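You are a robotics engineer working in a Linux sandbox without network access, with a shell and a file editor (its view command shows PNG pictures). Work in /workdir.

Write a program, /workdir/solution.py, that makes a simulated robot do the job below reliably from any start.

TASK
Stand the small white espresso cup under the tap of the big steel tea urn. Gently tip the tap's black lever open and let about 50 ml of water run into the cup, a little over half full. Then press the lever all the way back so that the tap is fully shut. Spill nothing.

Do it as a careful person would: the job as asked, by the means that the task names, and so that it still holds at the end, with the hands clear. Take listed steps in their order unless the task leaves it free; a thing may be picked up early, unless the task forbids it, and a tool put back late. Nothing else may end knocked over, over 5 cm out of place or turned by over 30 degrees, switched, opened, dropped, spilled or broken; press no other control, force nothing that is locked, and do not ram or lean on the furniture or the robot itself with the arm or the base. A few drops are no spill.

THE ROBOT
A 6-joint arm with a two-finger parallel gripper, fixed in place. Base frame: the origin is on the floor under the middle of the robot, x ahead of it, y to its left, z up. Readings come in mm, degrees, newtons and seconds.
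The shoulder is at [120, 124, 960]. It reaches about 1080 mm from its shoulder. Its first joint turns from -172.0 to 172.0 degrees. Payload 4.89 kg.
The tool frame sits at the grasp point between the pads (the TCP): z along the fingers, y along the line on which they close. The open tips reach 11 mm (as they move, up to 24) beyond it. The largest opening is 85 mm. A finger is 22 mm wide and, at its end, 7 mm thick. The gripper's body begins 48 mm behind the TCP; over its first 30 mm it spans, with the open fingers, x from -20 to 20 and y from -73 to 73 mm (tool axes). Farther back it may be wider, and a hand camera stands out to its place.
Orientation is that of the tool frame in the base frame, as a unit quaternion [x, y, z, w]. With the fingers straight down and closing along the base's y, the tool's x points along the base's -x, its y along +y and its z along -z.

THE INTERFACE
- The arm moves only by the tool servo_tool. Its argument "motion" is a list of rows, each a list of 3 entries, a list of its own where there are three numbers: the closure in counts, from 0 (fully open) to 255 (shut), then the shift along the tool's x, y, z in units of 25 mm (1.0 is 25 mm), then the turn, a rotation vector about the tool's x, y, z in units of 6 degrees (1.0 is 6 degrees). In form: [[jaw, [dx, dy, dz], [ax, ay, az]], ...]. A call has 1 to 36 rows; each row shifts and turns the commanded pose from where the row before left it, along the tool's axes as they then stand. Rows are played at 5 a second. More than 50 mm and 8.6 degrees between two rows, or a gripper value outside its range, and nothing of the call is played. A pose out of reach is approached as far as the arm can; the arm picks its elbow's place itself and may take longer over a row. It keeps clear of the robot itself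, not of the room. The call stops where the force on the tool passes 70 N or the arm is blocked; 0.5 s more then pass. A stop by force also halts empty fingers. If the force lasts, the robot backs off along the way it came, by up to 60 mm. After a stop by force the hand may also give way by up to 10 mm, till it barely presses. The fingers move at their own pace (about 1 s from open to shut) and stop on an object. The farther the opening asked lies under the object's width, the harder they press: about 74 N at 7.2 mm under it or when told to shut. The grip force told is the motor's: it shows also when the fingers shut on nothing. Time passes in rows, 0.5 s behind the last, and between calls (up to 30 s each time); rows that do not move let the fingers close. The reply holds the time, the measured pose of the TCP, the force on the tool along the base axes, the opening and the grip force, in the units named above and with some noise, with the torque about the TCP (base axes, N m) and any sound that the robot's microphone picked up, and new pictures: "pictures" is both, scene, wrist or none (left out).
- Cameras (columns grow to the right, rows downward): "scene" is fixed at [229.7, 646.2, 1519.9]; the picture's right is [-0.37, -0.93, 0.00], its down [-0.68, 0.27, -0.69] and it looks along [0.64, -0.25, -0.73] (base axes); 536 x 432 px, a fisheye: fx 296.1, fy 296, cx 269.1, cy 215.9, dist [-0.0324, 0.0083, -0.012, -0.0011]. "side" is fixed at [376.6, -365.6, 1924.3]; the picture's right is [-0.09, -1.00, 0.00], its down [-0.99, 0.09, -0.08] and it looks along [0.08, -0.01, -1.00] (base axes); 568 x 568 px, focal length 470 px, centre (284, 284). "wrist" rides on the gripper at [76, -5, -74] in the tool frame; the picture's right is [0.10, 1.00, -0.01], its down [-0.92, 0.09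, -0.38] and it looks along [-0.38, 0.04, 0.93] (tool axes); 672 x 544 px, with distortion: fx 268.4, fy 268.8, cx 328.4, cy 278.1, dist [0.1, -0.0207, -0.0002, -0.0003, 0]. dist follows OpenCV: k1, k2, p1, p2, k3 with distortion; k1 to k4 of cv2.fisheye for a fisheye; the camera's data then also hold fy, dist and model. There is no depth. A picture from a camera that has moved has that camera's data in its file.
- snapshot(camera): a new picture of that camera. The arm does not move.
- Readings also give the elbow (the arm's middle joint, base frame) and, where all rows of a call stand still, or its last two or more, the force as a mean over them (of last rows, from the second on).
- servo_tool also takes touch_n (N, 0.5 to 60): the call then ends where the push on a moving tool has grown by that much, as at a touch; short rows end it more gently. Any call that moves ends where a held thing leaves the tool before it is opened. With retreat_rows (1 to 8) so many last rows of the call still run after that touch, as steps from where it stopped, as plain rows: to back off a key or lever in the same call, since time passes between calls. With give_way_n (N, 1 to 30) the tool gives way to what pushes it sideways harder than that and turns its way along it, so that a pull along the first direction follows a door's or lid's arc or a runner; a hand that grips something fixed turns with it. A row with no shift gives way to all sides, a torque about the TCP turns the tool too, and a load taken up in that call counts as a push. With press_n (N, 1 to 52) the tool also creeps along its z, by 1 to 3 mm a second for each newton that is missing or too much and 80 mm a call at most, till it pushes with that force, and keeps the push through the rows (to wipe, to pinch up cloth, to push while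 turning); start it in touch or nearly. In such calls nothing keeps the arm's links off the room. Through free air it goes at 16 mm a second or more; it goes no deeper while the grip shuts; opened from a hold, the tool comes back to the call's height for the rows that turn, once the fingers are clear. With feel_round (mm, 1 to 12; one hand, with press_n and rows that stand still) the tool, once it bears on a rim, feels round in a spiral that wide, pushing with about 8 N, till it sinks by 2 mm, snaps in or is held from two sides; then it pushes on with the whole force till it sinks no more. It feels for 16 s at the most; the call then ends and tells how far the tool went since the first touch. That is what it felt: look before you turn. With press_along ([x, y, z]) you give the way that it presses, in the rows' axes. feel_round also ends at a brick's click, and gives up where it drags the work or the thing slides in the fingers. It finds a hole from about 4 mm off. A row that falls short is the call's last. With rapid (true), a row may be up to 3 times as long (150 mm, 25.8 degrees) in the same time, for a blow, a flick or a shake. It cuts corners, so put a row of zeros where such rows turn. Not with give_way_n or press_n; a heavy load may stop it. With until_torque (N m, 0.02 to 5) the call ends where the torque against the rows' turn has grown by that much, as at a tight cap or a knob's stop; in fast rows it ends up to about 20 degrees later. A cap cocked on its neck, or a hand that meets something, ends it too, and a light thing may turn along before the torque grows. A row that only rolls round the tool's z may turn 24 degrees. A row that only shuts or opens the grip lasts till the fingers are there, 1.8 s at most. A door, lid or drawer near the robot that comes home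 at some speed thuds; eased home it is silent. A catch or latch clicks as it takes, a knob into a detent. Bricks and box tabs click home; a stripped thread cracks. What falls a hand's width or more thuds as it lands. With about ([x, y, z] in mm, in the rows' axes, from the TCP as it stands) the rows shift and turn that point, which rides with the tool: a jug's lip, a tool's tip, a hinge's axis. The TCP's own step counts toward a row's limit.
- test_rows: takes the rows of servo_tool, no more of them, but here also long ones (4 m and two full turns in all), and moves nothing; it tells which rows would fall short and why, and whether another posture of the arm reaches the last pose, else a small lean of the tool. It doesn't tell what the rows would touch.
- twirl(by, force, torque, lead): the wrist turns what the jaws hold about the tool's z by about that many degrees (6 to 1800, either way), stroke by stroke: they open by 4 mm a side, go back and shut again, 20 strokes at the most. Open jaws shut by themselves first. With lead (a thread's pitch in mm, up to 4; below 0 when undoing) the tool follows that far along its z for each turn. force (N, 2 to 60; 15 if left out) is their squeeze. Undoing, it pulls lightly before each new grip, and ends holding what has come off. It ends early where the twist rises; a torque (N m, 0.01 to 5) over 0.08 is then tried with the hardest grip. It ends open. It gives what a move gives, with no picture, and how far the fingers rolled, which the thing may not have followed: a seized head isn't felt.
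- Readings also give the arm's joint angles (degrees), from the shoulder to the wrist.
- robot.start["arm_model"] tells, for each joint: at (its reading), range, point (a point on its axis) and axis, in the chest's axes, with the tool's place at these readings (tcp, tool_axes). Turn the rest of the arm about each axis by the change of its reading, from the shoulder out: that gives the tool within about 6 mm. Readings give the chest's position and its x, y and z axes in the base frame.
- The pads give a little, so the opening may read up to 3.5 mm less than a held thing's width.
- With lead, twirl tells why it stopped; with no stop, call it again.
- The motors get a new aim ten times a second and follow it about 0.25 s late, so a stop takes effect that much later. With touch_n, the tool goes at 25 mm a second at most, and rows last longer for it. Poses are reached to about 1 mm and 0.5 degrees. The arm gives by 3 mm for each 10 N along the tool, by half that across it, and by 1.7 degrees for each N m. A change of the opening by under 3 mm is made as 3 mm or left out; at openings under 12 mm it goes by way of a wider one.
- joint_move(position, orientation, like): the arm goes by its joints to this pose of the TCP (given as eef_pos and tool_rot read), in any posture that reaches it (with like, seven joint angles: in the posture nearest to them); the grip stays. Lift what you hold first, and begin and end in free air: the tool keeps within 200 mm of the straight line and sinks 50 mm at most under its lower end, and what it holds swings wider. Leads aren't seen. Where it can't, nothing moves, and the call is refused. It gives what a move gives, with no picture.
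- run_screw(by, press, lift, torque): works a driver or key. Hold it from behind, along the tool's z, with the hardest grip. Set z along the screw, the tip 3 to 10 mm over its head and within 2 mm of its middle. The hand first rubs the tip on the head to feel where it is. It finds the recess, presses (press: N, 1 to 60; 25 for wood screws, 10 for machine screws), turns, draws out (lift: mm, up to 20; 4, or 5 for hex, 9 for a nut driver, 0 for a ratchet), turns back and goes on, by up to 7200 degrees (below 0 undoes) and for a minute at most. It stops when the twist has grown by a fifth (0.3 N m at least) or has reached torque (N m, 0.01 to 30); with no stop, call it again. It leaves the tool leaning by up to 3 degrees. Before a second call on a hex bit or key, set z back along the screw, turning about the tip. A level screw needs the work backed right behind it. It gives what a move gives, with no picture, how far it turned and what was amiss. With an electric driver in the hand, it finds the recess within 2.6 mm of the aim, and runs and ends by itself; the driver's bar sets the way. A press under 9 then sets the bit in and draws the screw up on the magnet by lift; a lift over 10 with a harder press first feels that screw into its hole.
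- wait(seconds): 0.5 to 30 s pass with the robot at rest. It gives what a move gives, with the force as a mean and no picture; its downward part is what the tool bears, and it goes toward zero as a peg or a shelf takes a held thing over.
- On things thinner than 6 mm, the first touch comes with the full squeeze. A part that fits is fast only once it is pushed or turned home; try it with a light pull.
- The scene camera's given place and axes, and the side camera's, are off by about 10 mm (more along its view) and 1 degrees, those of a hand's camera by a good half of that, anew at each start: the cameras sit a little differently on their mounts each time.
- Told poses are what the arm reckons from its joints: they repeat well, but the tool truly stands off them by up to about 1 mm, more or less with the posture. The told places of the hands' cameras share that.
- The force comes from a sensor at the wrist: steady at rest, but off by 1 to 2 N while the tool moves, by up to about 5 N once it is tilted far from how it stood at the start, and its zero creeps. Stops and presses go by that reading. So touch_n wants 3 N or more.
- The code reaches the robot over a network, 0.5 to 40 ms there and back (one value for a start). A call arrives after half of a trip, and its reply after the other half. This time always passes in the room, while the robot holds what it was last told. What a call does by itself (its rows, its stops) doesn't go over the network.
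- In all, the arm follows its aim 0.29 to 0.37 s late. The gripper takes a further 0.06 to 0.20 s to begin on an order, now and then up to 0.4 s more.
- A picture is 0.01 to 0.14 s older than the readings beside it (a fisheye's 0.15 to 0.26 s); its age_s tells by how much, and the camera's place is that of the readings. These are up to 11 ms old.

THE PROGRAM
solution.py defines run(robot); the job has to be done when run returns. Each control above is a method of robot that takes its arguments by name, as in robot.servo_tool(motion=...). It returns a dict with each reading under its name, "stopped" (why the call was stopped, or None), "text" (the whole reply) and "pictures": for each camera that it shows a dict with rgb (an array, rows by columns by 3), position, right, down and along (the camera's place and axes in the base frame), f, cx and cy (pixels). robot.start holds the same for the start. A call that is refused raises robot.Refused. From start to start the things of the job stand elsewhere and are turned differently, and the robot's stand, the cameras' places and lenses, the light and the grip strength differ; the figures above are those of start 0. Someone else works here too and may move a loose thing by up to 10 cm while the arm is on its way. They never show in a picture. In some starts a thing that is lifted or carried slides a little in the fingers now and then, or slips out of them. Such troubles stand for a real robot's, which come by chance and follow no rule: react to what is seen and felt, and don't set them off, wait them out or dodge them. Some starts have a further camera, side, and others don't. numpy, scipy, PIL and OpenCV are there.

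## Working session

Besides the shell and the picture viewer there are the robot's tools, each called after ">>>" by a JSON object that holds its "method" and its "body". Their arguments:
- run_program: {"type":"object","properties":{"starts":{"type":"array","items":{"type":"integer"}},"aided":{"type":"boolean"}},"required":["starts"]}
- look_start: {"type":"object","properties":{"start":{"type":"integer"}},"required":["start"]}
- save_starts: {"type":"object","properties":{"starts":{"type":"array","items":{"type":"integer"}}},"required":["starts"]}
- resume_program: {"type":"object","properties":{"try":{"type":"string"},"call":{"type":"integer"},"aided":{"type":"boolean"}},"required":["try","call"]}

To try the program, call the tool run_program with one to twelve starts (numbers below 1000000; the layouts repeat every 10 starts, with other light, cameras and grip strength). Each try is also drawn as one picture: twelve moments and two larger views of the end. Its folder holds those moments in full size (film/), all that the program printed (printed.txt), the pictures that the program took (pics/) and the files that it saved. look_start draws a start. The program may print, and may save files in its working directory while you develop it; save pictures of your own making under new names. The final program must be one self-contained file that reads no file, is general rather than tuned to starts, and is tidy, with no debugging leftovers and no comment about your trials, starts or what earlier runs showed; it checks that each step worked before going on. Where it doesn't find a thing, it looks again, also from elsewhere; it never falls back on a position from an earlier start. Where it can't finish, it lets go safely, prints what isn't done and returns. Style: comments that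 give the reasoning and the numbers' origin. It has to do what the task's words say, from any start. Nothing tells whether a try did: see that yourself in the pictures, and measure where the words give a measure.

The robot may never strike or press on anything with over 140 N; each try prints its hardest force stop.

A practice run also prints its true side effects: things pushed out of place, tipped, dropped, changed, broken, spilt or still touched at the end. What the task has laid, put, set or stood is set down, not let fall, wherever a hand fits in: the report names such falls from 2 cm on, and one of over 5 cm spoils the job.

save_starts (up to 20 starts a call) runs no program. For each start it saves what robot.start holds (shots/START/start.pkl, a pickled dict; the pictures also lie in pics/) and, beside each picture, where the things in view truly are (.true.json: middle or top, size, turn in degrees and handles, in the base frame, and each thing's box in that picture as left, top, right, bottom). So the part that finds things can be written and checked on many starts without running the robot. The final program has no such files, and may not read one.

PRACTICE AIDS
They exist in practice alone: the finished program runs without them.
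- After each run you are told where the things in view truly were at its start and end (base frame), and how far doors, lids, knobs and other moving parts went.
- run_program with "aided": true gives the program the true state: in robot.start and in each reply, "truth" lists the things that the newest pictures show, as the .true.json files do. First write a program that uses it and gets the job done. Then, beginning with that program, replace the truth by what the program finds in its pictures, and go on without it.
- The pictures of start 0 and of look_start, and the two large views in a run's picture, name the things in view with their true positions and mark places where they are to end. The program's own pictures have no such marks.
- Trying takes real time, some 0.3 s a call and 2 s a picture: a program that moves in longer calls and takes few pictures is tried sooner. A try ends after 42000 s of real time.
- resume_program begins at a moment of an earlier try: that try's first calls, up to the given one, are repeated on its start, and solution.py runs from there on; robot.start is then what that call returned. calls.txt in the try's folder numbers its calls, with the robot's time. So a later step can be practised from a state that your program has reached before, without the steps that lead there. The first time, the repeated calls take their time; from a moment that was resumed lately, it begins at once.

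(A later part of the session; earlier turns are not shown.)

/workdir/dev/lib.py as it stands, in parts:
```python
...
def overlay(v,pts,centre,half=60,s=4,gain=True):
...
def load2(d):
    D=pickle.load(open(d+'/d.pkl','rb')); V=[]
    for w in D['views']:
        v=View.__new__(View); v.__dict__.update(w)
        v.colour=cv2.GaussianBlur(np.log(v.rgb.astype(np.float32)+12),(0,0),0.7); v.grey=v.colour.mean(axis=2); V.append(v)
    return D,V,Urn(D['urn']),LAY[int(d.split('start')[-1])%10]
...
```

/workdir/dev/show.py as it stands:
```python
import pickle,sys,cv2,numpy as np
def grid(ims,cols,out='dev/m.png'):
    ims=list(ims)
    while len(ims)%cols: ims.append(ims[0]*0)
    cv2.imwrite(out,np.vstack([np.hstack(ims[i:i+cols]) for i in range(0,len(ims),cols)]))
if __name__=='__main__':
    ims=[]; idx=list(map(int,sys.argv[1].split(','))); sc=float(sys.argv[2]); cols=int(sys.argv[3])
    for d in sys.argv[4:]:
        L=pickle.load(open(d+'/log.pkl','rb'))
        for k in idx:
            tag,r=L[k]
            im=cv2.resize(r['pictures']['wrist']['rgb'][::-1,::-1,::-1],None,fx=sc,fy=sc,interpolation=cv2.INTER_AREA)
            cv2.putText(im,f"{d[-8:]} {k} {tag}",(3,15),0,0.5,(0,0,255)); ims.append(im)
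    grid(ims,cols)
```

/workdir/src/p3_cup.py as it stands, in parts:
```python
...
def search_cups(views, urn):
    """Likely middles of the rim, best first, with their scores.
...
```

```bash
cd /workdir && cat src/p2_urn.py src/p3_cup.py
```

```text
# ---------------------------------------------------------------- the urn

# The urn's shape, measured in calibrated pictures; heights are over the counter.
# Its size is fitted anew each time, as one factor for widths and one for heights.
FOOT_RADIUS, FOOT_LOW, FOOT_HIGH = 113, 5, 95  # the black band under the steel
TAP_RADIUS = 156  # spout and lever share an upright axis this far from the urn's
SPOUT_RADIUS, SPOUT_LOW = 8.5, 101
PIVOT_HEIGHT, LEVER_TOP = 148, 198
LEVER_WIDTH, LEVER_THICKNESS, LEVER_ROUNDING = 17.5, 10.5, 3
URN_TOP = 440  # the knob of the lid


class Urn:
    """Figures: x, y, counter height, width factor, height factor, tap's compass angle, tap's radius."""

    def __init__(self, figures):
        self.figures = np.array(figures, float)
        self.foot = self.figures[:3]
        self.counter, self.wide, self.tall, self.facing, reach = self.figures[2:]
        self.out = level(self.facing)
        self.under_tap = self.foot + reach * self.wide * self.out
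        self.pivot = self.under_tap + PIVOT_HEIGHT * self.tall * UP
        self.lever_top = self.under_tap + LEVER_TOP * self.tall * UP


def foot_outline(figures, view):
    """The black band's upper and lower edge and its two sides."""
    urn = Urn(figures)
    radius, sight = FOOT_RADIUS * urn.wide, view.place - urn.foot
    front = compass(sight) + np.linspace(-62, 62, 24)
    graze = math.degrees(math.acos(min(1.0, radius / np.linalg.norm(sight[:2]))))
    heights = np.linspace(0.3, 0.9, 6) * FOOT_HIGH * urn.tall
    return join((ring(urn.foot, radius, front, FOOT_HIGH * urn.tall), level(front + 90), UP),
                (ring(urn.foot, radius - 1, front, FOOT_LOW * urn.tall), level(front + 90), -UP),
                *[(ring(urn.foot, radius, side, heights), UP, level(side))
                  for side in compass(sight) + np.array([-graze, graze])])


def lever_outline(figures, view):
    """The upright lever's two sides and its top, which are those of a rounded box."""
    urn = Urn(figures)
    sight = view.place - urn.lever_top
    turn, rise = math.radians(compass(sight) - urn.facing), math.asin(unit(sight)[2])
    flat_width, flat_depth = LEVER_WIDTH / 2 - LEVER_ROUNDING, LEVER_THICKNESS / 2 - LEVER_ROUNDING
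    half = flat_width * abs(math.cos(turn)) + flat_depth * abs(math.sin(turn)) + LEVER_ROUNDING
    across = level(urn.facing + 90)
    far_edge = ring(urn.lever_top, -flat_depth - LEVER_ROUNDING * math.sin(rise), urn.facing,
                    LEVER_ROUNDING * (math.cos(rise) - 1))
    return join((far_edge + np.linspace(-4, 4, 4)[:, None] * across, across, UP),
                *[(ring(urn.lever_top, half * urn.wide, side, -np.linspace(5, 32, 12)), UP, level(side))
                  for side in compass(sight) + np.array([-90, 90])])


def urn_outline(figures, view):
    """Foot, lever, and the chrome spout, which may be lighter or darker than what is behind it."""
    urn = Urn(figures)
    mouth = urn.under_tap + SPOUT_LOW * urn.tall * UP
    radius, sight = SPOUT_RADIUS * urn.wide, compass(view.place - mouth)
    front = sight + np.linspace(-40, 40, 5)
    return join(foot_outline(figures, view), lever_outline(figures, view),
                (ring(mouth, radius, front), level(front + 90), UP),
                *[(ring(mouth, radius, sight + side, np.linspace(2, 14, 5)), UP, 0 * UP)
                  for side in (-90, 90)])


def peaks_apart(scores, places, apart, count):
    """Indices of the best scores whose places are at least `apart` from each other."""
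    scores, found = scores.copy(), []
    while len(found) < count and scores.max() > 0:
        found.append(int(np.argmax(scores)))
        scores[np.linalg.norm((places - places[found[-1]])[:, :2], axis=1) < apart] = 0
    return found


def places_in_reach(step, nearest, farthest):
    """A level grid round the arm's first joint."""
    x, y = np.mgrid[-farthest:farthest:step, -farthest:farthest:step].reshape(2, -1)
    keep = (np.hypot(x, y) > nearest) & (np.hypot(x, y) < farthest) & (x > -0.4 * np.abs(y))
    return np.column_stack([x, y, np.zeros_like(x)])[keep].astype(float)


def search_urns(views):
    """Likely urns, best first: a black band with lighter pixels over, under and beside it."""
    heights = np.arange(760, 1061, 20)  # tables to high counters
    places = (places_in_reach(20, 500, 1300)[:, None] + heights[:, None] * UP).reshape(-1, 1, 3)
    # Pairs of probes (radius, height) to both sides of an edge, farther from it than the grid is coarse.
    probes = [(np.linspace(-50, 50, 4), (FOOT_RADIUS, 72), (FOOT_RADIUS, 122)),
              (np.linspace(-50, 50, 4), (FOOT_RADIUS, 30), (FOOT_RADIUS + 30, 0)),
              (np.array([-85, 85]), (FOOT_RADIUS - 22, 35), (FOOT_RADIUS + 28, 35))]
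    scores = np.full((len(views), len(places)), np.nan)
    for view, score in zip(views, scores):
        seen = np.isfinite(view.sample(places[:, 0]))
        here, contrasts = places[seen], []
        for turns, inside, outside in probes:
            angles = compass(view.place - here) + turns
            step = (view.sample(ring(here, outside[0], angles, outside[1]))
                    - view.sample(ring(here, inside[0], angles, inside[1])))
            contrasts.append(mean_of_seen(np.clip(step, -0.5, 0.5), 1, len(turns) / 2))
        score[seen] = np.min(contrasts, axis=0) + np.mean(contrasts, axis=0)
    scores = mean_of_seen(scores, 0, least=3)
    urns = []
    for index in peaks_apart(scores, places[:, 0], 150, 3):
        urn, share = fit_foot(views, places[index, 0])
        urns.append((share * scores[index], urn))
    return sorted(urns, key=first_of, reverse=True)


def fit_foot(views, foot):
    """An urn whose black band fits the views, and the share of the band's outline that was found."""
    seeing = [view for view in views if np.isfinite(view.sample(foot + 50 * UP))] or views
    figures, shares = fit_outline(seeing, foot_outline, [*foot, 1, 1, 0, TAP_RADIUS],
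                                  [30, 30, 30, 0.03, 0.03, 1, 1], (14, 10, 6, 3, 2), 0.05)
    return Urn(figures), shares.mean()


def search_lever(views, urn):
    """The urn turned so that its lever lies on a dark upright bar, and that bar's contrast."""
    facings = np.arange(0, 360, 0.5)[:, None]
    heights = np.linspace(PIVOT_HEIGHT + 16, LEVER_TOP - 6, 4) * urn.tall
    bars = ring(urn.foot, TAP_RADIUS * urn.wide, facings, heights)
    scores = []
    for view in views:
        sight = compass(view.place - bars)
        left, inner_left, inner_right, right = [view.sample(ring(bars, r, sight + 90)) for r in (-15, -3, 3, 15)]
        contrast = np.clip(np.minimum(left, right) - np.maximum(inner_left, inner_right), -0.2, 0.5)
        scores.append(np.where(np.abs(wrap(sight - facings)) < 100, contrast, np.nan))
    scores = mean_of_seen(np.array(scores), (0, 2), least=3 * len(heights))
    best = np.argmax(ndimage.gaussian_filter1d(scores, 2, mode="wrap"))
    return Urn([*urn.figures[:5], facings[best, 0], TAP_RADIUS]), scores[best]


def fit_urn(views, urn):
    """The urn fitted closely, and the share of its outline that was found in each view."""
    doubt = [10, 10, 10, 0.03, 0.03, 4, 4]
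    figures, _ = fit_outline(views, urn_outline, urn.figures, doubt, (10, 6, 3), 0.05)
    figures, shares = fit_outline(views, urn_outline, figures, doubt, (3, 2), 0.05, with_mount=0.3)
    return Urn(figures), shares


# ---------------------------------------------------------------- the cup

# Measured in calibrated pictures; the width is fitted anew each time.
RIM_RADIUS, MOUTH_RADIUS, CUP_HEIGHT = 30.7, 27.0, 54
LEANING = 16  # the heavy handle gives the cup a second rest: leaning on it by this much
CLEAR_RIM = 0.7  # spot_rim gives a rim 1.3 to 2.4, and anything else about 0


def search_cups(views, urn):
    """Likely middles of the rim, best first, with their scores.

    A white cup on a white counter has faint edges of either sign, so only their
    direction counts: seen from above at the rim's height, they run round a circle.
    """
    step = 2.5
    x, y = np.mgrid[-800:800:step, -800:800:step]
    places = urn.under_tap + np.stack([x, y, np.full_like(x, CUP_HEIGHT)], axis=-1)
    x, y = np.mgrid[-16:17, -16:17] * step
    band = np.exp(-0.5 * ((np.hypot(x, y) - MOUTH_RADIUS - 1) / 2.5) ** 2)
    circle = band * np.exp(-2j * np.arctan2(y, x)) / band.sum()
    scores = []
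    for view in views:
        grey = view.sample(places)
        slope = ndimage.gaussian_filter(grey, 0.8, (1, 0)) + 1j * ndimage.gaussian_filter(grey, 0.8, (0, 1))
        seen = fftconvolve(np.isfinite(slope), np.abs(circle), "same") > 0.9
        slope = np.nan_to_num(slope)
        lines = slope ** 2 / (np.abs(slope) ** 2 + GRAIN ** 2)
        steep = unit(view.place - places)[..., 2] > 0.35
        scores.append(np.where(seen & steep, fftconvolve(lines, circle, "same").real, np.nan))
    scores = mean_of_seen(np.array(scores), 0, least=2).ravel()
    places = places.reshape(-1, 3)
    return [(scores[i], places[i]) for i in peaks_apart(scores, places, 60, 4)]


def spot_rim(view, rim, tilt):
    """The rim within 8 mm of `rim`, in the plane so tilted: its middle, width factor and score.

    The rim's two edges are easily mixed up, so all places and sizes are tried. The
    sharp edge is the outer one on the far side and the inner one on the near side.
    """
    step, reach = 0.5, 16
    x, y = np.mgrid[-80 - reach:81 + reach, -80 - reach:81 + reach] * step
    offsets = np.stack([x, y, 0 * x], axis=-1)
    radius, points, outward = np.hypot(x, y), rim + offsets @ tilt.T, level(compass(offsets)) @ tilt.T
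    slope = np.nan_to_num(view.sample(points + 0.6 * outward) - view.sample(points - 0.6 * outward))
    edges = np.log1p(np.abs(slope) / 0.02)
    near = outward @ level(compass(view.place - rim))
    inner = (slice(reach, -reach),) * 2

    def along(image, weights):
        return fftconvolve(image, weights[inner][::-1, ::-1], "valid")

    best = (None, None, -np.inf)
    for wide in np.arange(0.88, 1.121, 0.01):
        within, mouth, outer, beyond = [band / band.sum() for band in (
            np.exp(-0.5 * ((radius / wide - r) / 0.6) ** 2)
            for r in (MOUTH_RADIUS - 3.5, MOUTH_RADIUS, RIM_RADIUS, RIM_RADIUS + 3.5))]
        scores = (along(edges * np.sign(slope), mouth * (1 + 0.7 * near))
                  + along(edges, outer * (1 - 0.7 * near) - within - beyond))
        i, j = np.unravel_index(np.argmax(scores), scores.shape)
        if scores[i, j] > best[2]:
            best = (rim + step * tilt @ [i - reach, j - reach, 0], wide, scores[i, j])
    return best


def find_handle(views, rim, lean):
    """The compass angle at which all views show edges along the handle's loop."""
    angles = np.arange(0.0, 360, 2)
    reach, _, height = tipping(0, lean) @ [[42, 48, 54, 59, 62, 61], [0] * 6, [-9, -9, -11, -15, -21, -28]]
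    loop = ring(rim, reach, angles[:, None], height)
    energies = []
    for view in views:
        detail = np.abs(view.grey - cv2.GaussianBlur(view.grey, (0, 0), 2.5))
        energy = np.log(view.sample(loop, cv2.GaussianBlur(detail, (0, 0), 4)) + 0.002)
        energies.append(energy - np.nanmedian(energy))
    scores = mean_of_seen(np.array(energies), (0, 2))
    return angles[np.argmax(ndimage.gaussian_filter1d(scores, 2, mode="wrap"))]


def fit_cup(views, rim, lean):
    """The cup, taken to lean that much, where the sight lines to its rim cross."""
    expected = rim[2]
    for _ in range(2):
        handle = find_handle(views, rim, lean)
        spots, wides, scores = map(np.array, zip(*[spot_rim(view, rim, tipping(handle, lean)) for view in views]))
        sights = unit(spots - [view.place for view in views])

        def misses(middle):
            return np.cross(middle - spots, sights)

        rim = least_squares(lambda m: np.r_[misses(m).ravel() / 0.5, (m[2] - expected) / 3], rim).x
    fits = scores.min() > CLEAR_RIM and np.abs(misses(rim)).max() < 2.5 and abs(rim[2] - expected) < 10
    return SimpleNamespace(rim=rim, wide=wides.mean(), handle=handle, lean=lean, score=scores.mean(), fits=fits)


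def measure_cup(views, rim):
    """The cup near `rim`, standing or leaning, whichever fits better; None if the views don't agree on it."""
    cup = max((fit_cup(views, rim, lean) for lean in (0, LEANING)), key=lambda cup: cup.score)
    return cup if cup.fits else None
```

```bash
cd /workdir && cat src/p4_room.py src/p5_arm.py
```

```text
# ---------------------------------------------------------------- free space

THINGS_TOP = 150  # the height of the teapots, the tallest loose things here


def bare_counter(view, seeds):
    """1 where the picture shows the plain counter: the edgeless patch that most seeds lie in."""
    detail = cv2.GaussianBlur(view.grey, (0, 0), 1.0) - cv2.GaussianBlur(view.grey, (0, 0), 2.2)
    plain = (cv2.GaussianBlur(np.abs(detail), (0, 0), 1.2) < GRAIN) & ~view.hand
    disc = cv2.getStructuringElement(cv2.MORPH_ELLIPSE, (13, 13))  # bridges gaps in faint edges
    _, patches = cv2.connectedComponents(cv2.erode(plain.astype(np.uint8), disc))
    pixels = view.project(seeds[np.isfinite(view.sample(seeds))]).astype(int)
    votes = np.bincount(patches[pixels[:, 1], pixels[:, 0]], minlength=2)[1:]
    patch = (patches == np.argmax(votes) + 1) & (votes.max() >= max(12, 0.4 * len(pixels)))
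    return cv2.dilate(cv2.dilate(patch.astype(np.float32), disc), np.ones((5, 5)))


def map_things(views, urn, cup):
    """Points that may lie in something else on the counter, and bare spots of the counter.

    A point is free if any view shows bare counter through it, if it lies before the
    counter's edge, or if nothing that stands on the counter could reach out to it.
    """
    foot, step = np.r_[cup.rim[:2], urn.counter], 10
    seeds = np.r_[np.linspace(foot, urn.under_tap, 30), ring(urn.foot, 180, urn.facing + np.arange(-60, 61, 4))]
    low, high = np.minimum(foot, urn.under_tap) - 450, np.maximum(foot, urn.under_tap) + 450
    x, y, z = np.mgrid[low[0]:high[0]:step, low[1]:high[1]:step, 0:THINGS_TOP + 1:step]
    points = np.stack([x, y, urn.counter + z], axis=-1)
    shown_bare = np.nansum([view.sample(points, bare_counter(view, seeds)) for view in views], axis=0)
    bare = shown_bare[..., 0] > 1.5
    # The counter and all that lies behind it, as the robot sees it.
    corners = np.r_[points[bare, 0, :2], 4 * points[bare, 0, :2], [foot[:2], urn.foot[:2]]]
    hull = cv2.convexHull(((corners - low[:2]) / step)[:, ::-1].round().astype(np.int32))
    filled = (shown_bare < 0.5) & (z > 15) & (cv2.fillConvexPoly(np.zeros(bare.shape, np.uint8), hull, 1) > 0)[..., None]
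    # The urn has a shape of its own, and the cup is no obstacle.
    for middle, radius in ((urn.foot, FOOT_RADIUS + 45), (urn.under_tap, 45), (foot, 50),
                           (ring(foot, 50, cup.handle), 32)):
        filled &= np.hypot(x - middle[0], y - middle[1]) > radius
    standing = filled[..., 2:6].all(axis=2)
    overhang = ndimage.distance_transform_edt(~standing)[..., None] * step
    filled &= overhang <= np.minimum(z, 70)  # as far as a teapot's spout
    # Specks that hang in the air are no part of a thing.
    filled = ndimage.binary_propagation(filled & (z == 20), np.ones((3, 3, 3)), filled)
    return points[filled], points[::5, ::5, 0][ndimage.binary_erosion(bare, iterations=4)[::5, ::5]]


def urn_surface(urn):
    """Points on the urn's body, lid, handles, tap and heat dial."""
    def drum(centre, radius, low, high):
        return ring(centre, radius * urn.wide, np.arange(0, 360, 360 / radius)[:, None],
                    np.linspace(low, high, (high - low) // 8 + 1) * urn.tall).reshape(-1, 3)

    def beside(radius, turn):
        return ring(urn.foot, radius * urn.wide, urn.facing + turn)

    return np.concatenate([drum(urn.foot, FOOT_RADIUS, 0, 250), drum(urn.foot, FOOT_RADIUS + 6, 250, URN_TOP),
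                           drum(urn.under_tap, 12, SPOUT_LOW, LEVER_TOP), drum(beside(116, -29), 18, 32, 68),
                           drum(beside(115, 90), 45, 300, 360), drum(beside(115, -90), 45, 300, 360)])


# The arm's build, from robot.start["arm_model"].
SHOULDER = np.array([60.0, 0.0, 960.0])  # where the axes of the first two joints cross
SIDE_STEP, UPPER_ARM, FOREARM, WRIST_SIDE, WRIST_LINK, HAND_LENGTH = 134, 425, 392, 127, 100, 242
OPEN = 85
ROOMY = 12  # a margin beyond which more room is worth nothing
HOVER = 80  # from this high over the grasp the camera sees the whole rim


def tool_axes(poses):
    """The tool's axes, as columns, with the camera (on its x) underneath."""
    return Rotation.from_euler("ZXY", poses[..., [3, 5, 4]] + [0, 0, 90], degrees=True).as_matrix()


def bearing(point):
    return compass(point[:3] - SHOULDER)


def pose_at(point, heading, pitch, bank=0.0):
    """A pose; its heading counts from the arm's own, so that the wrist never turns the long way round."""
    return np.r_[point[:3], bearing(point) + wrap(heading - bearing(point)), pitch, bank]


def pose_of(point, axes):
    heading, bank, dip = Rotation.from_matrix(axes).as_euler("ZXY", degrees=True)
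    return pose_at(point, heading, wrap(dip - 90), bank)


def shifted(pose, shift):
    return pose + np.r_[shift, 0, 0, 0]


def turned(pose, pivot, turn):
    return pose_of(pivot + turn @ (pose[:3] - pivot), turn @ tool_axes(pose))


def backed(pose, distance):
    """The pose drawn back along the fingers."""
    return shifted(pose, -distance * tool_axes(pose)[:, 2])


def between(way, step, turn):
    """Poses along a way, at most `step` and `turn` apart."""
    poses = [way[0]]
    for a, b in zip(way, way[1:]):
        count = math.ceil(max(np.linalg.norm((b - a)[:3]) / step, np.linalg.norm((b - a)[3:]) / turn, 1))
        poses.extend(np.linspace(a, b, count + 1)[1:])
    return np.array(poses)


def hand_balls(camera, width):
    """Balls (x, y, z in the tool's frame, radius) that cover the hand, its camera and the wrist."""
    pad = width / 2 + 4
    fingers = [(x, side * y, z, r) for side in (-1, 1) for x, y, z, r in (
        (-6, pad, 7, 7), (6, pad, 7, 7), (-6, pad, -8, 7), (6, pad, -8, 7),
        (0, pad + 3, -26, 13), (0, pad + 8, -50, 21), (0, pad + 5, -74, 23))]
    body = [(0, 0, -68, 24), (0, 0, -105, 40), (0, 0, -150, 42), (0, 0, -195, 44), (0, 0, -HAND_LENGTH, 55)]
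    plug = [(-48, y, -92, 8) for y in (-16, 0, 16)] + [(-36, 0, -112, 24)]  # its edge is what meets the lever
    return np.array(fingers + body + plug + [(*(camera + [5, 0, -13]), 25), (50, 0, -105, 22)])


class Room:
    """What the arm has to keep clear of."""

    def __init__(self, urn, camera, things=None):
        self.counter, self.camera = urn.counter, camera
        self.urn = cKDTree(urn_surface(urn))
        self.things = None if things is None else cKDTree(things)

    def margin(self, way, handle=None):
        """The least room to spare along a way; negative if it is too tight or out of reach.

        With `handle`, the hand holds the cup, whose handle is turned that far from the heading.
        """
        poses = between(way, 15, 5)
        tcp, axes = poses[:, None, :3], tool_axes(poses)
        balls = hand_balls(self.camera, OPEN if handle is None else 2 * RIM_RADIUS)
        parts = [(tcp + np.einsum("nij,kj->nki", axes, balls[:, :3]), balls[:, 3])]
        # The wrist's housings hang as low as the teapots are high, so the arm counts too.
        wrist = poses[:, :3] - HAND_LENGTH * axes[..., 2] - SHOULDER
        swing = compass(wrist) - np.degrees(np.arcsin(SIDE_STEP / np.maximum(np.hypot(*wrist.T[:2]), SIDE_STEP)))
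        left = level(swing + 90)
        second = wrist + WRIST_LINK * unit(np.cross(left, axes[..., 2]))
        first = second - WRIST_SIDE * left
        span = np.linalg.norm(first, axis=1, keepdims=True)
        bend = np.arccos(np.clip((FOREARM ** 2 + span ** 2 - UPPER_ARM ** 2) / (2 * FOREARM * span), -1, 1))
        to_elbow = (np.cross(first, left) * np.sin(bend) - first * np.cos(bend)) / span
        links = ([second + 0.2 * (second - wrist)] + [second - k * 49 * left for k in range(4)]
                 + [first + k * 50 * to_elbow for k in range(7)])
        parts.append((SHOULDER + np.stack(links, axis=1), [43] * len(links)))
        lowest = min((centres[..., 2] - radii).min() for centres, radii in parts) - self.counter
        if handle is not None:
            parts.append((ring(tcp, [0, 0, 42, 54], poses[:, 3:4] + handle, [-8, -28, -16, -16]), [32, 27, 15, 15]))
        centres, radii = np.concatenate([p[0] for p in parts], axis=1), np.concatenate([p[1] for p in parts])

        def gap(tree):
            return (tree.query(centres, distance_upper_bound=120)[0] - radii).min()

        # The urn is known to about 2 mm, the other things only to the step of their map.
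        # Until they are mapped, the arm stays above them all.
        others = lowest - THINGS_TOP if self.things is None else min(gap(self.things) - 10, lowest)
        return min(gap(self.urn) - 3, others, UPPER_ARM + FOREARM - 8 - span.max())


CARRY_HEIGHT = 17  # low, so that a cup that slips out hardly falls; the rim passes well under the spout
GRIP_BACK, GRIP_DEPTH = 5, 3  # the TCP from the rim's middle: the pads then hold the rim at their centre
# The fingers pass the handle if it points within 35 degrees back at the hand, or within 40 ahead.
HANDLE_TURNS = (180, 168, -168, 156, -156, 145, -145, 40, -40, 25, -25, 0)


def best_first(plans):
    return sorted(plans, key=lambda plan: plan.cost - min(plan.margin, ROOMY))


def extended(plan, margin, cost, way):
    return SimpleNamespace(margin=min(plan.margin, margin), cost=plan.cost + cost, way=way,
                           handle=plan.handle, approach=plan.approach)


def grasps(room, cup, pitch):
    """Plans that end with the cup lifted and upright, and the hand at that pitch.

    A plan has its margin and cost, the handle's turn from the hand's heading, the
    approach of the open hand, and the way with the cup.
    """
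    for handle in HANDLE_TURNS:
        heading = cup.handle - handle
        upright = pose_at(ring(cup.rim, -GRIP_BACK, heading, -GRIP_DEPTH), heading, pitch)
        grasp = turned(upright, cup.rim, tipping(cup.handle, cup.lean))
        twist = abs(upright[3] - bearing(upright))
        if twist > 115:
            continue
        # A steep hand sees the rim all the way down, and its camera passes over a cup that
        # is moved meanwhile. Near the urn it has to come flatter, and under the tap aslant.
        options = []
        for rank, (steep, slant) in enumerate(((80, 0), (68, 0), (0, 0), (0, 60))):
            low = np.r_[grasp[:4], max(steep, grasp[4]), grasp[5]]
            approach = [shifted(low, part * (HOVER * UP - slant * level(heading))) for part in (1, 0.3, 0)] + [grasp]
            options.append(SimpleNamespace(margin=room.margin(approach), handle=handle, approach=approach,
                                           cost=0.04 * (180 - abs(handle)) + (twist / 50) ** 2 + 1.5 * rank,
                                           way=[shifted(upright, CARRY_HEIGHT * UP)]))
        yield best_first(options)[0]


def set_down_margin(room, way, handle):
    """The margin for going along a way with the cup, setting it down and drawing the hand back."""
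    down = shifted(way[-1], -CARRY_HEIGHT * UP)
    return min(room.margin([*way, down], handle), room.margin([down, backed(down, 70)]))


def carries(room, urn, cup, spots):
    """Plans to bring the cup under the tap, straight or by way of one of the bare spots."""
    ends = []
    # A steeper hand lifts the wrist over the teapots but comes nearer to the lever, so
    # the cup then stands farther out; the stream still meets its flat bottom.
    for pitch, set_out in ((46, 3), (52, 5), (57, 9)):
        for plan, askew in itertools.product(grasps(room, cup, pitch), range(-50, 51, 10)):
            heading, lifted = urn.facing + 180 + askew, plan.way[0]
            goal = np.r_[(urn.under_tap + set_out * urn.out)[:2], lifted[2]]
            way = [pose_at(ring(goal, -GRIP_BACK - before, heading), heading, pitch) for before in (50, 0)]
            ends.append(extended(plan, set_down_margin(room, way, plan.handle),
                                 0.04 * abs(askew) + set_out / 10, [lifted, *way]))
    detour = np.linalg.norm(spots - cup.rim, axis=1) + np.linalg.norm(spots - urn.under_tap, axis=1)
    plans = []
    for plan in best_first(ends)[:12]:
        lifted, entry, last = plan.way
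        options = []
        for stop in [[]] + [[np.r_[spot[:2], entry[2], heading, entry[4:]]] for spot in spots[np.argsort(detour)[:60]]
                            for heading in np.linspace(lifted[3], entry[3], 3)]:
            margin = room.margin([lifted, *stop, entry], plan.handle)
            options.append(extended(plan, margin, len(stop), [lifted, *stop, entry, last]))
            if margin >= min(plan.margin, ROOMY):
                break
        plans.append(best_first(options)[0])
    return best_first(plans)


def turnings(room, cup, turns):
    """Plans to set the cup upright where it is, turned by one of `turns`, best with its handle to the robot."""
    plans = []
    for pitch in range(38, 75, 6):
        for plan, turn in itertools.product(grasps(room, cup, pitch), turns):
            way = [*plan.way, turned(plan.way[0], cup.rim, Rotation.from_euler("z", turn, degrees=True).as_matrix())]
            if abs(way[-1][3] - bearing(cup.rim)) < 115:
                cost = 0.05 * abs(wrap(cup.handle + turn - bearing(cup.rim) - 180)) - pitch / 20
                plans.append(extended(plan, set_down_margin(room, way, plan.handle), cost, way))
    return best_first(plans)


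# ---------------------------------------------------------------- the arm

class Arm:
    """Moves by poses, and keeps the pictures that it takes with the hand open."""

    def __init__(self, robot):
        self.robot, self.reply, self.width = robot, robot.start, OPEN
        self.views, self.fix = [], np.zeros(6)
        self.first = View(self.picture(), self.fix)
        self.first_tool = (self.tcp, self.axes)
        self.mount_camera()

    @property
    def tcp(self):
        return np.array(self.reply["eef_pos"], float)

    @property
    def axes(self):
        return Rotation.from_quat(self.reply["tool_rot"]).as_matrix()

    @property
    def pose(self):
        return pose_of(self.tcp, self.axes)

    def mount_camera(self):
        tcp, axes = self.first_tool
        self.camera = (self.first.place - tcp) @ axes
        self.first.hand[:] = hand_mask(self.first, self.camera, axes.T @ self.first.axes)

    def calibrate(self):
        calibrate(self.views[-16:])
        self.mount_camera()

    def picture(self):
        return self.robot.snapshot(camera="wrist")["pictures"]["wrist"]

    def look(self):
        self.views.append(View(self.picture(), self.fix, self.first.hand))
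        return self.views[-1]

    def camera_at(self, place, heading, pitch):
        """The pose that puts the camera at `place`."""
        return pose_at(place - tool_axes(pose_at(place, heading, pitch)) @ self.camera, heading, pitch)

    def row(self, shift=np.zeros(3), turn=np.zeros(3)):
        return [round(255 * (1 - self.width / OPEN)), (shift / 25).tolist(), (turn / 6).tolist()]

    def rows(self, poses):
        places, axes = [self.tcp, *poses[:, :3]], [self.axes, *tool_axes(poses)]
        return [self.row((q - p) @ a, Rotation.from_matrix(a.T @ b).as_rotvec(degrees=True))
                for p, q, a, b in zip(places, places[1:], axes, axes[1:])]

    def reaches(self, *way):
        poses = between([self.pose, *way], 30, 10)[1:]
        poses = poses[::-math.ceil(len(poses) / 36)][::-1]
        return "would fall short" not in self.robot.test_rows(motion=self.rows(poses))["text"]

    def move(self, *way, step=25, turn=6, **options):
        """Go through the poses by `step` and `turn` a row; False if something stopped the arm."""
        rows = self.rows(between([self.pose, *way], step, turn)[1:]) + [self.row()]
        for first in range(0, len(rows), 36):
            self.reply = self.robot.servo_tool(motion=rows[first:first + 36], **options)
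            if self.reply["stopped"]:
                return False
        return True

    def go(self, *way, **options):
        """A move that has to arrive."""
        if not self.move(*way, **options):
            raise Unfinished(f"the arm was stopped on its way ({self.reply['stopped']})")
        if np.linalg.norm(self.tcp - way[-1][:3]) > 5:
            raise Unfinished("the arm fell short of where it had to go")

    def grip(self, width):
        """Ask for an opening; gives the opening that the fingers reach."""
        rows = 2 + math.ceil(abs(width - self.reply["width"]) / 15)  # they make 17 mm a row
        self.width = width
        self.reply = self.robot.servo_tool(motion=[self.row()] * rows)
        return self.reply["width"]

    def force(self, seconds=1.0):
        """The mean force on the hand while it rests."""
        self.reply = self.robot.wait(seconds=seconds)
        return np.array(self.reply["ft_force"], float)
```

```bash
cd /workdir && cat src/p7_job.py; cat dev/lib.py dev/e6.py dev/spy.py
```

```text
# ---------------------------------------------------------------- the job

UNDER_TAP = 14  # farther off the cup's axis, the stream would miss its flat bottom
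LEVER_PITCH = 62  # the wrist clears the urn, and the camera looks into the cup
LEVER_HOLD = 38  # the fingers work this high over the lever's pivot


class Job:
    def __init__(self, robot):
        self.arm = Arm(robot)
        self.urn = self.cup = self.things = self.held_at = None

    @property
    def room(self):
        return Room(self.urn, self.arm.camera, self.things)

    def travel(self, goal):
        """Go there with the empty hand: straight, else over the top, else nearer to the robot."""
        room, start = self.room, self.arm.pose
        high = [shifted(pose, max(0, self.urn.counter + 270 - pose[2]) * UP) for pose in (start, goal)]
        middle = np.mean(high, axis=0)
        drawn_in = shifted(middle, -150 * level(bearing(middle)))
        needed = min(room.margin([start]) - 2, room.margin([goal]) - 2, ROOMY)
        for way in ([goal], [*high, goal], [high[0], drawn_in, high[1], goal], [drawn_in, high[1], goal]):
            if room.margin([start, *way]) >= needed and self.arm.reaches(*way):
                self.arm.go(*way)
                return True
        return False

    def look_from(self, poses):
        """Views from those poses that can be reached safely."""
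        room = self.room
        return [self.arm.look() for pose in poses if room.margin([pose]) > 0 and self.travel(pose)]

    def facing_pose(self, point, heading, distance, height, pitch, squint=0):
        """The camera `distance` before a point and `height` over it; the hand turns by `squint` less."""
        return self.arm.camera_at(point - distance * level(heading) + height * UP, heading - squint, pitch)

    # ---- finding things

    def survey(self, squint, pitch):
        """Pictures all round, from high up and close to the robot, where the air is free."""
        arm = self.arm
        start = arm.pose
        turn, radius = bearing(start), np.linalg.norm((start[:3] - SHOULDER)[:2])
        # Beyond 60 degrees the robot's head is over the arm, so it swings out before it rises.
        if abs(turn) > 60:
            arm.go(*[pose_at(ring(SHOULDER, radius, b, start[2] - SHOULDER[2]), *start[3:])
                     for b in np.linspace(turn, math.copysign(60, turn), 5)])
        for goal in np.linspace(-58, 58, 6)[::1 if turn < 0 else -1]:
            way = [pose_at(ring(SHOULDER, 430, b, 350), 1.2 * b + squint, pitch)
                   for b in np.linspace(bearing(arm.pose), goal, 3)[1:]]
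            if arm.reaches(*way):
                arm.go(*way)
                arm.look()
        arm.calibrate()

    def find_urn(self):
        for squint, pitch in ((0, 70), (-25, 62), (25, 62)):
            self.survey(squint, pitch)
            for score, self.urn in search_urns(self.arm.views):
                if score > 0.25 and self.inspect_urn():
                    return
        self.urn = None
        raise Unfinished("the urn's tap wasn't found")

    def inspect_urn(self):
        """Look closer at what may be the urn, then at its tap; True if foot, lever and spout fit."""
        arm, ahead = self.arm, bearing(self.urn.foot)
        views = self.look_from([self.facing_pose(self.urn.foot, ahead + turn, 470, 340, 65) for turn in (-20, 20)])
        arm.calibrate()
        urn, share = fit_foot(arm.views, self.urn.foot)
        if share < 0.55:
            return False
        self.urn = search_lever(arm.views, urn)[0]
        for spread in (30, 40, 20):
            # The hand keeps to the robot's side of the urn, away from the wall and the machines.
            guess = self.urn.facing
            middle = ahead + np.clip(wrap(guess + 180 - ahead), -35, 35)
            close = self.look_from([self.facing_pose(self.urn.pivot, middle + turn, 200, height, pitch, 0.3 * turn)
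                                    for turn, height, pitch in ((spread, 110, 60), (0, 80, 45), (-spread, 110, 60))])
            views += close
            arm.calibrate()
            urn, contrast = search_lever(views, fit_foot(arm.views, self.urn.foot)[0])
            self.urn, shares = fit_urn(views, urn)
            if (len(close) > 1 and contrast > 0.25 and shares[-len(close):].mean() > 0.7
                    and abs(wrap(self.urn.facing - guess)) < 15):
                return True
        return False

    def close_ups(self, rim):
        """Views of a rim from three sides, as near and as far apart as the room allows."""
        room = self.room
        for distance, spread, turn in itertools.product((130, 190, 240), (45, 30), (0, 20, -20, 40, -40, 60, -60)):
            poses = [self.facing_pose(rim, bearing(rim) + turn + side, distance, 195, 72, 0.4 * side)
                     for side in (-spread, 0, spread)]
            if room.margin(poses) > ROOMY:
                return self.look_from(poses)
        return []

    def find_cup(self):
        """Measure the cup anew; the search begins where it was last."""
        urn, wide_views = self.urn, self.arm.views
        for sweep in range(3):
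            if sweep:
                wide_views = self.look_from([
                    pose_at(ring(SHOULDER, 350 + 110 * sweep, b, urn.counter + 330 - SHOULDER[2]), b, 80)
                    for b in bearing(urn.foot) + np.array([-20, 0, 20, 40]) - 10 * sweep])
            if sweep or self.cup is None:
                guesses = [rim for score, rim in search_cups(wide_views, urn) if score > 0.4]
            else:
                guesses = [self.cup.rim]
            for rim in guesses:
                for _ in range(2):  # once more if it stood elsewhere or moved between the pictures
                    views = self.close_ups(rim)
                    score, rim = search_cups(views, urn)[0] if len(views) > 1 else (0, None)
                    if score < 0.4:
                        break
                    cup = measure_cup(views, rim)
                    if cup:
                        self.cup = cup
                        return views
        raise Unfinished("no upright espresso cup was found")

    # ---- the cup

    def cup_is_under_tap(self):
        return np.linalg.norm((self.cup.rim - self.urn.under_tap)[:2]) < UNDER_TAP

    def cup_has_stayed(self):
        """Look whether the cup is still in its place; from too low to see its rim, the grip has to tell."""
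        arm, cup = self.arm, self.cup
        tilt = tipping(cup.handle, cup.lean)
        sight = unit(arm.tcp + arm.axes @ arm.camera - cup.rim)
        if sight @ tilt[:, 2] < 0.38:
            return True
        spot, _, score = spot_rim(arm.look(), cup.rim, tilt)
        return score > CLEAR_RIM and np.linalg.norm(np.cross(spot - cup.rim, sight)) < 4

    def stand_cup(self):
        """Bring the cup under the tap; if it is moved, slips or leans, it is looked for and taken again."""
        for _ in range(10):
            self.find_cup()
            if self.cup_is_under_tap() and not self.cup.lean:
                return
            self.move_cup(self.begin_plan())
        raise Unfinished("the cup didn't come to stand under the tap")

    def begin_plan(self):
        """Choose how to move the cup, and go to where that begins."""
        urn, cup = self.urn, self.cup
        self.things, spots = map_things(self.arm.views, urn, cup)
        room = self.room
        plans = carries(room, urn, cup, spots)
        if not plans or plans[0].margin < 0:
            plans = best_first(plans + turnings(room, cup, [-90, -60, 60, 90] + [0] * bool(cup.lean)))
        for plan in plans:
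            # The map makes things a little too big, and moves near the counter stop at a touch.
            if plan.margin > -6 and self.arm.reaches(*plan.approach, *plan.way) and self.travel(plan.approach[0]):
                return plan
        raise Unfinished("there is no clear way to bring the cup under the tap")

    def move_cup(self, plan):
        arm, cup = self.arm, self.cup
        if all(self.cup_has_stayed() and arm.move(pose, step=5, turn=3, touch_n=5)
               for pose in plan.approach[1:]) and self.grip_cup():
            self.held_at = arm.tcp[2]
            arm.move(*plan.way, step=10, turn=3, touch_n=10)  # ends early if the cup slips out
            cup.rim = np.r_[ring(arm.tcp, GRIP_BACK, arm.pose[3])[:2], cup.rim[2]]
        self.let_go()

    def grip_cup(self):
        """Close to 8 mm under the cup's width, a firm grip; True if something that wide is held."""
        width = 2 * RIM_RADIUS * self.cup.wide
        return abs(self.arm.grip(width - 8) - width) < 4.5 and self.arm.reply["gripper_force"] > 10

    def let_go(self):
        """Set down the cup if it is held, open the hand and draw it away."""
        arm = self.arm
        if self.held_at is not None and arm.reply["gripper_force"] > 5:
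            arm.move(shifted(arm.pose, (self.held_at - 10 - arm.tcp[2]) * UP), step=1.5, touch_n=4)
        self.held_at = None
        arm.grip(OPEN)
        room, pose = self.room, arm.pose
        away = max(shifted(pose, HOVER * UP), backed(pose, 70), key=lambda end: room.margin([(pose + end) / 2, end]))
        arm.move(away, step=5, touch_n=10)

    # ---- the lever

    def grip_lever(self):
        """Take the lever by its sides; False if the cup has gone meanwhile."""
        arm, urn = self.arm, self.urn
        hold = backed(pose_at(urn.pivot + LEVER_HOLD * urn.tall * UP, urn.facing + 180, LEVER_PITCH), 14)
        if not self.travel(backed(hold, 50)):
            raise Unfinished("the lever is out of reach")
        if not self.cup_has_stayed():
            return False
        arm.grip(40)
        arm.go(hold, step=5, touch_n=6)
        self.unloaded = arm.force()
        width = LEVER_WIDTH * urn.wide
        if abs(arm.grip(width - 4.5) - width) > 3 or arm.reply["gripper_force"] < 5:
            raise Unfinished("the fingers didn't get hold of the lever")
        # A millimetre to the side pushes the urn with 3 to 4 N, so the hand yields.
        across = level(urn.facing + 90)
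        for _ in range(4):
            push = (arm.force() - self.unloaded) @ across
            if abs(push) < 1:
                break
            arm.go(shifted(arm.pose, np.clip(push / 4, -2, 2) * across))
        self.upright = arm.pose
        return True

    def lever_pose(self, angle):
        """The hand's pose with the lever tipped outward by `angle`."""
        return turned(self.upright, self.urn.pivot, tipping(self.urn.facing, angle))
import sys,glob,pickle,time
sys.path.insert(0,'dev')
from data import runs,layouts
from show import grid
exec(compile(''.join(open(f).read() for f in sorted(glob.glob('src/p*.py'))),'ALL','exec'))
np.set_printoptions(precision=2,suppress=True,linewidth=220)
LAY=layouts()
def load(d):
    L=pickle.load(open(d+'/log.pkl','rb')); fix=np.zeros(6); r=L[0][1]
    v=View(r['pictures']['wrist'],fix); R=Rotation.from_quat(r['tool_rot']).as_matrix()
    m=hand_mask(v,R.T@(v.place-r['eef_pos']),R.T@v.axes)
    V=[]
    for tag,r in L:
        v=View(r['pictures']['wrist'],fix,m); v.tag=tag; v.reply=r; V.append(v)
    def remask():
        v=V[0]; r=L[0][1]; m[:]=hand_mask(v,R.T@(v.place-r['eef_pos']),R.T@v.axes)
    V[0].remask=remask
    return V,LAY[int(d.split('start')[-1])%10]
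def overlay(v,pts,centre,half=60,s=4,gain=True):
    c=np.round(v.project(np.asarray(centre,float))).astype(int)
    M=np.array([[s,0,s*(half-c[0])],[0,s,s*(half-c[1])]],float)
    im=cv2.warpAffine(np.ascontiguousarray(v.rgb[:,:,::-1]),M,(2*half*s,2*half*s),flags=cv2.INTER_CUBIC)
    if gain: im=np.clip(im*(250/max(np.percentile(im,99.5),1)),0,255).astype(np.uint8)
    for p in v.project(np.asarray(pts,float).reshape(-1,3)):
        q=M@[p[0],p[1],1]; cv2.circle(im,(int(round(q[0])),int(round(q[1]))),1,(0,0,255),-1)
    return np.ascontiguousarray(im[::-1,::-1])

def calib(d,V):
    import os
    f='dev/cache/'+d.replace('/','_')+'.npy'
    if os.path.exists(f): V[0].fix[:]=np.load(f)
    else: calibrate([v for v in V if v.reply.get('width',85)>80][:16]); np.save(f,V[0].fix)
    V[0].remask()

def load2(d):
    D=pickle.load(open(d+'/d.pkl','rb')); V=[]
    for w in D['views']:
        v=View.__new__(View); v.__dict__.update(w)
        v.colour=cv2.GaussianBlur(np.log(v.rgb.astype(np.float32)+12),(0,0),0.7); v.grey=v.colour.mean(axis=2); V.append(v)
    return D,V,Urn(D['urn']),LAY[int(d.split('start')[-1])%10]
def thumbs(V,idx,sc=0.5,cols=5):
    ims=[]
    for k in idx:
        im=cv2.resize(V[k].rgb[::-1,::-1,::-1],None,fx=sc,fy=sc,interpolation=cv2.INTER_AREA); cv2.putText(im,str(k),(3,15),0,.5,(0,0,255)); ims.append(im)
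    return ims

import pickle
def run(robot):
    np.set_printoptions(precision=1,suppress=True)
    j=Job(robot); a=j.arm; D={'pour':[]}
    def save():
        for v in a.views: v.colour=v.grey=None
        D.update(fix=a.fix,urn=j.urn.figures,cup=vars(j.cup) if j.cup else None,views=[vars(v) for v in a.views]); pickle.dump(D,open('d.pkl','wb'))
    try:
        j.find_urn(); print('urn',j.urn.pivot,j.urn.figures[2:],a.reply['t'])
        j.stand_cup(); print('cup',j.cup,a.reply['t'],len(a.views))
        print(j.grip_lever(),a.force()-j.unloaded,a.reply['width'],a.reply['gripper_force'])
        def pic(tag):
            a.reply=robot.servo_tool(motion=[a.row()],pictures='wrist'); D['pour'].append((tag,a.reply))
        pic('ref')
        t0=a.reply['t']; a.go(j.lever_pose(8),turn=2); print('open',t0,a.reply['t'],a.force(0.5)-j.unloaded)
        while a.reply['t']<t0+POUR: pic('pour')
        t1=a.reply['t']; a.go(j.lever_pose(-1),turn=4.6); print('shut',t1,a.reply['t'],a.force()-j.unloaded); D['t']=(t0,t1)
        pic('end'); a.grip(40); a.go(backed(a.pose,50)); a.grip(85); j.close_ups(j.cup.rim)
    finally: save()
POUR=13

class Spy:
    """dev: prints the true cup state after each call of the chosen range"""
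    def __init__(s,robot,lo=0,hi=9999): s.r=robot; s.start=robot.start; s.Refused=robot.Refused; s.n=0; s.lo=lo; s.hi=hi; s.last=None
    def __getattr__(s,name):
        def f(**k):
            s.n+=1
            if s.n>s.hi: raise SystemExit
            on=s.n>=s.lo and name=='servo_tool'
            if on: k.setdefault('pictures','wrist')
            r=getattr(s.r,name)(**k)
            if on:
                c=[t for t in r.get('truth',[]) if t['name']=='espresso cup']
                print(s.n,r['t'],len(k['motion']),(r['stopped'] or '')[:70],r['eef_pos'],r['ft_force'],r['width'],r['gripper_force'],[(t['centre'],t['yaw'],t['tilt'],t['foot_top_z']) for t in c],[l for l in r['text'].split('\n') if 'sound' in l or 'heard' in l])
            return r
        return f
```

```bash
cd /workdir && cat dev/t8.py dev/t7.py dev/e8.py dev/data.py dev/show.py; ls runs; nproc; free -g
```

```text
from lib import *
for d,ks in (('runs/011_start2',(11,15,18,24)),('runs/011_start16',(11,15,18)),('runs/011_start1',(11,15,18)),('runs/011_start9',(11,15,19))):
  D,V,u,T=load2(d)
  for k in ks:
    W=V[k:k+3]; sc,p=search_cups(W,u)[0]
    print(d,k,round(sc,2),[(c.rim.round(1),round(c.wide,2),c.handle,round(c.score,2),bool(c.fits)) for c in (fit_cup(W,p,l) for l in (0,16))])
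D,V,u,T=load2('runs/011_start2'); cam=np.array([76,-5,-74.])
cup=measure_cup(V[15:18],search_cups(V[15:18],u)[0][1]); P,spots=map_things(V[:18],u,cup); room=Room(u,cam,P)
for f in (lambda:carries(room,u,cup,spots),lambda:turnings(room,cup,[-90,-60,60,90,0])):
    t0=time.time(); pl=f()
    for p in pl[:3]: print(round(p.margin,1),round(p.cost,1),p.handle,p.approach[-1],p.way[-1],len(p.way),round(time.time()-t0,1))
from lib import *
from t4 import ALL,turn
ims=[];ms=[]
JET=cv2.applyColorMap(np.arange(256,dtype=np.uint8)[None],cv2.COLORMAP_JET)[0].tolist()
def plot(P,T,u,size=400,sc=0.4):
    c=(T['cup']+u.under_tap)/2
    im=np.full((size,size,3),255,np.uint8); px=lambda p:(int(size/2-(p[1]-c[1])*sc),int(size/2-(p[0]-c[0])*sc))
    for p in P[np.argsort(P[:,2])]:
        h=(p[2]-T['z0'])/170; q=px(p); cv2.rectangle(im,(q[0]-2,q[1]-2),(q[0]+2,q[1]+2),JET[int(min(255,h*255))],-1)
    for (n,_),t in T['all'].items():
        if n in('teapot','saucer','espresso cup'):
            B=[np.array(t['centre'])+a*t['size'][0]/2*level(t['yaw'])+b*t['size'][1]/2*level(t['yaw']+90) for a,b in((1,1),(1,-1),(-1,-1),(-1,1))]
            cv2.polylines(im,[np.array([px(b) for b in B])],True,(0,0,0))
    cv2.circle(im,px(u.foot),int(113*sc),(0,0,0)); cv2.circle(im,px(u.under_tap),int(30*sc),(255,0,255))
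    return im
def cam(V):
    r=V[0].reply; R=Rotation.from_quat(r['tool_rot']).as_matrix(); return R.T@(V[0].place-r['eef_pos'])
def drawplan(im,T,u,pl,size=400,sc=0.4):
    c=(T['cup']+u.under_tap)/2; px=lambda p:(int(size/2-(p[1]-c[1])*sc),int(size/2-(p[0]-c[0])*sc))
    cv2.polylines(im,[np.array([px(p) for p in pl[2]])],False,(0,160,0),2)
    for p in pl[2]: cv2.line(im,px(p),px(p[:3]-180*level(p[3])),(200,0,200))
if __name__=='__main__':
  for d in ALL:
    V,T=load(d); calib(d,V); u=turn(T); t0=time.time()
    W=[v for v in V if v.tag!='near']; cup=SimpleNamespace(rim=T['cup']-1.5*UP,handle=T['handle'])
    P,spots=map_things(W,u,cup); room=Room(u,cam(V),P); pl=carries(room,u,cup,spots)[0]
    print(d,len(P),len(spots),round(time.time()-t0,1),round(pl[0],1),'handle',wrap(cup.handle-pl[1][3]),'twist',round(pl[1][3]-bearing(pl[1])),'askew',round(wrap(pl[2][-1][3]-u.facing-180)),pl[1][4],len(pl[2]))
    im=plot(P,T,u); drawplan(im,T,u,pl); cv2.putText(im,d[-8:],(3,15),0,.5,(0,0,0)); ims.append(im)
  grid(ims,4)

def run(robot):
    print(robot.start['text'][:300].replace('\n','; '))
    a=Arm(Spy(robot)); a.width=54.5; a.grip(54.5); a.look()
    a.move(shifted(a.pose,-16*UP),step=1.5,touch_n=4); a.grip(64); a.grip(85)
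    for k in range(4): a.move(backed(a.pose,8),step=5)
import pickle,glob,math,re,os
import numpy as np
def H(d): return np.array([math.cos(math.radians(d)),math.sin(math.radians(d)),0])
def runs(pat='runs/008_start*'):
    return sorted(glob.glob(pat),key=lambda d:int(d.split('start')[-1]))
def layouts():
    if os.path.exists('dev/layouts.pkl'): return pickle.load(open('dev/layouts.pkl','rb'))
    out={}
    for d in runs():
        k=int(d.split('start')[-1])%10; T=out.setdefault(k,{'all':{}})
        for tag,r in pickle.load(open(d+'/log.pkl','rb')):
            for t in r['truth']:
                T['all'][(t['name'],tuple(np.round(np.array(t['centre'])/8)))]=t
                if t['name']=='espresso cup':
                    c=np.array(t['centre'])-(t['size'][0]-t['size'][1])/2*H(t['yaw']); c[2]=t['foot_top_z'][1]
                    T.update(cup=c,handle=t['yaw'],z0=t['foot_top_z'][0],cupr=t['size'][1]/2)
                if t['name']=='tea urn tap lever':
                    n=np.cross(t['axis'],[0,0,1]); T.update(pivot=np.array(t['pivot']),out=math.degrees(math.atan2(n[1],n[0])))
        T['s']=(T['pivot'][2]-T['z0'])/148; T['urn']=T['pivot']-156*T['s']*H(T['out'])
    pickle.dump(out,open('dev/layouts.pkl','wb')); return out
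if __name__=='__main__':
    np.set_printoptions(precision=1,suppress=True)
    for k,T in sorted(layouts().items()): print(k,{a:(round(b,3) if isinstance(b,float) else b) for a,b in T.items() if a!='all'})
import pickle,sys,cv2,numpy as np
def grid(ims,cols,out='dev/m.png'):
    ims=list(ims)
    while len(ims)%cols: ims.append(ims[0]*0)
    cv2.imwrite(out,np.vstack([np.hstack(ims[i:i+cols]) for i in range(0,len(ims),cols)]))
if __name__=='__main__':
    ims=[]; idx=list(map(int,sys.argv[1].split(','))); sc=float(sys.argv[2]); cols=int(sys.argv[3])
    for d in sys.argv[4:]:
        L=pickle.load(open(d+'/log.pkl','rb'))
        for k in idx:
            tag,r=L[k]
            im=cv2.resize(r['pictures']['wrist']['rgb'][::-1,::-1,::-1],None,fx=sc,fy=sc,interpolation=cv2.INTER_AREA)
            cv2.putText(im,f"{d[-8:]} {k} {tag}",(3,15),0,0.5,(0,0,255)); ims.append(im)
    grid(ims,cols)
002_start9
003_start10
005_start10
006_start10
007_start0
007_start1
007_start11
007_start17
007_start2
007_start3
007_start4
007_start5
007_start6
007_start7
007_start8
007_start9
008_start1
008_start13
008_start14
008_start15
008_start16
008_start2
008_start20
008_start3
008_start5
008_start7
008_start8
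008_start9
009_start102
010_start102
011_start1
011_start16
011_start2
011_start9
012_start16
012_start2
013_start16
014_start2
2
               total        used        free      shared  buff/cache   available
Mem:               3           0           3           0           0           3
Swap:              0           0           0
```

```bash
cd /workdir && cat > dev/t9.py <<'E'
from lib import *
ims=[]
for d,ks in (('runs/011_start2',(11,15,18,24)),('runs/011_start16',(15,18)),('runs/011_start1',(15,)),('runs/011_start9',(15,))):
  D,V,u,T=load2(d)
  for k in ks:
    W=V[k:k+3]; sc,p=search_cups(W,u)[0]
    print(d,k,sc,p,u.counter)
    for v in W: ims.append(overlay(v,[p],p,half=80,s=2))
grid(ims,6)
E
timeout 300 python dev/t9.py
```

```text
runs/011_start2 11 0.7693306708556772 [ 630.53 -527.65  928.03] 874.030062643667
runs/011_start2 15 0.6219273221090038 [ 478.03 -667.65  928.03] 874.030062643667
runs/011_start2 18 0.5680814578170247 [ 483.03 -667.65  928.03] 874.030062643667
runs/011_start2 24 0.546090773990976 [ 478.03 -682.65  928.03] 874.030062643667
runs/011_start16 15 0.5723216708706312 [603.84 104.61 943.18] 889.1795749554767
runs/011_start16 18 0.6440566017860769 [591.34  94.61 943.18] 889.1795749554767
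runs/011_start1 15 0.8900547946373557 [ 439.85 -492.95  959.04] 905.0383090100466
runs/011_start9 15 0.8738354556970039 [ 275.35 -408.28  951.15] 897.1531851094329
```

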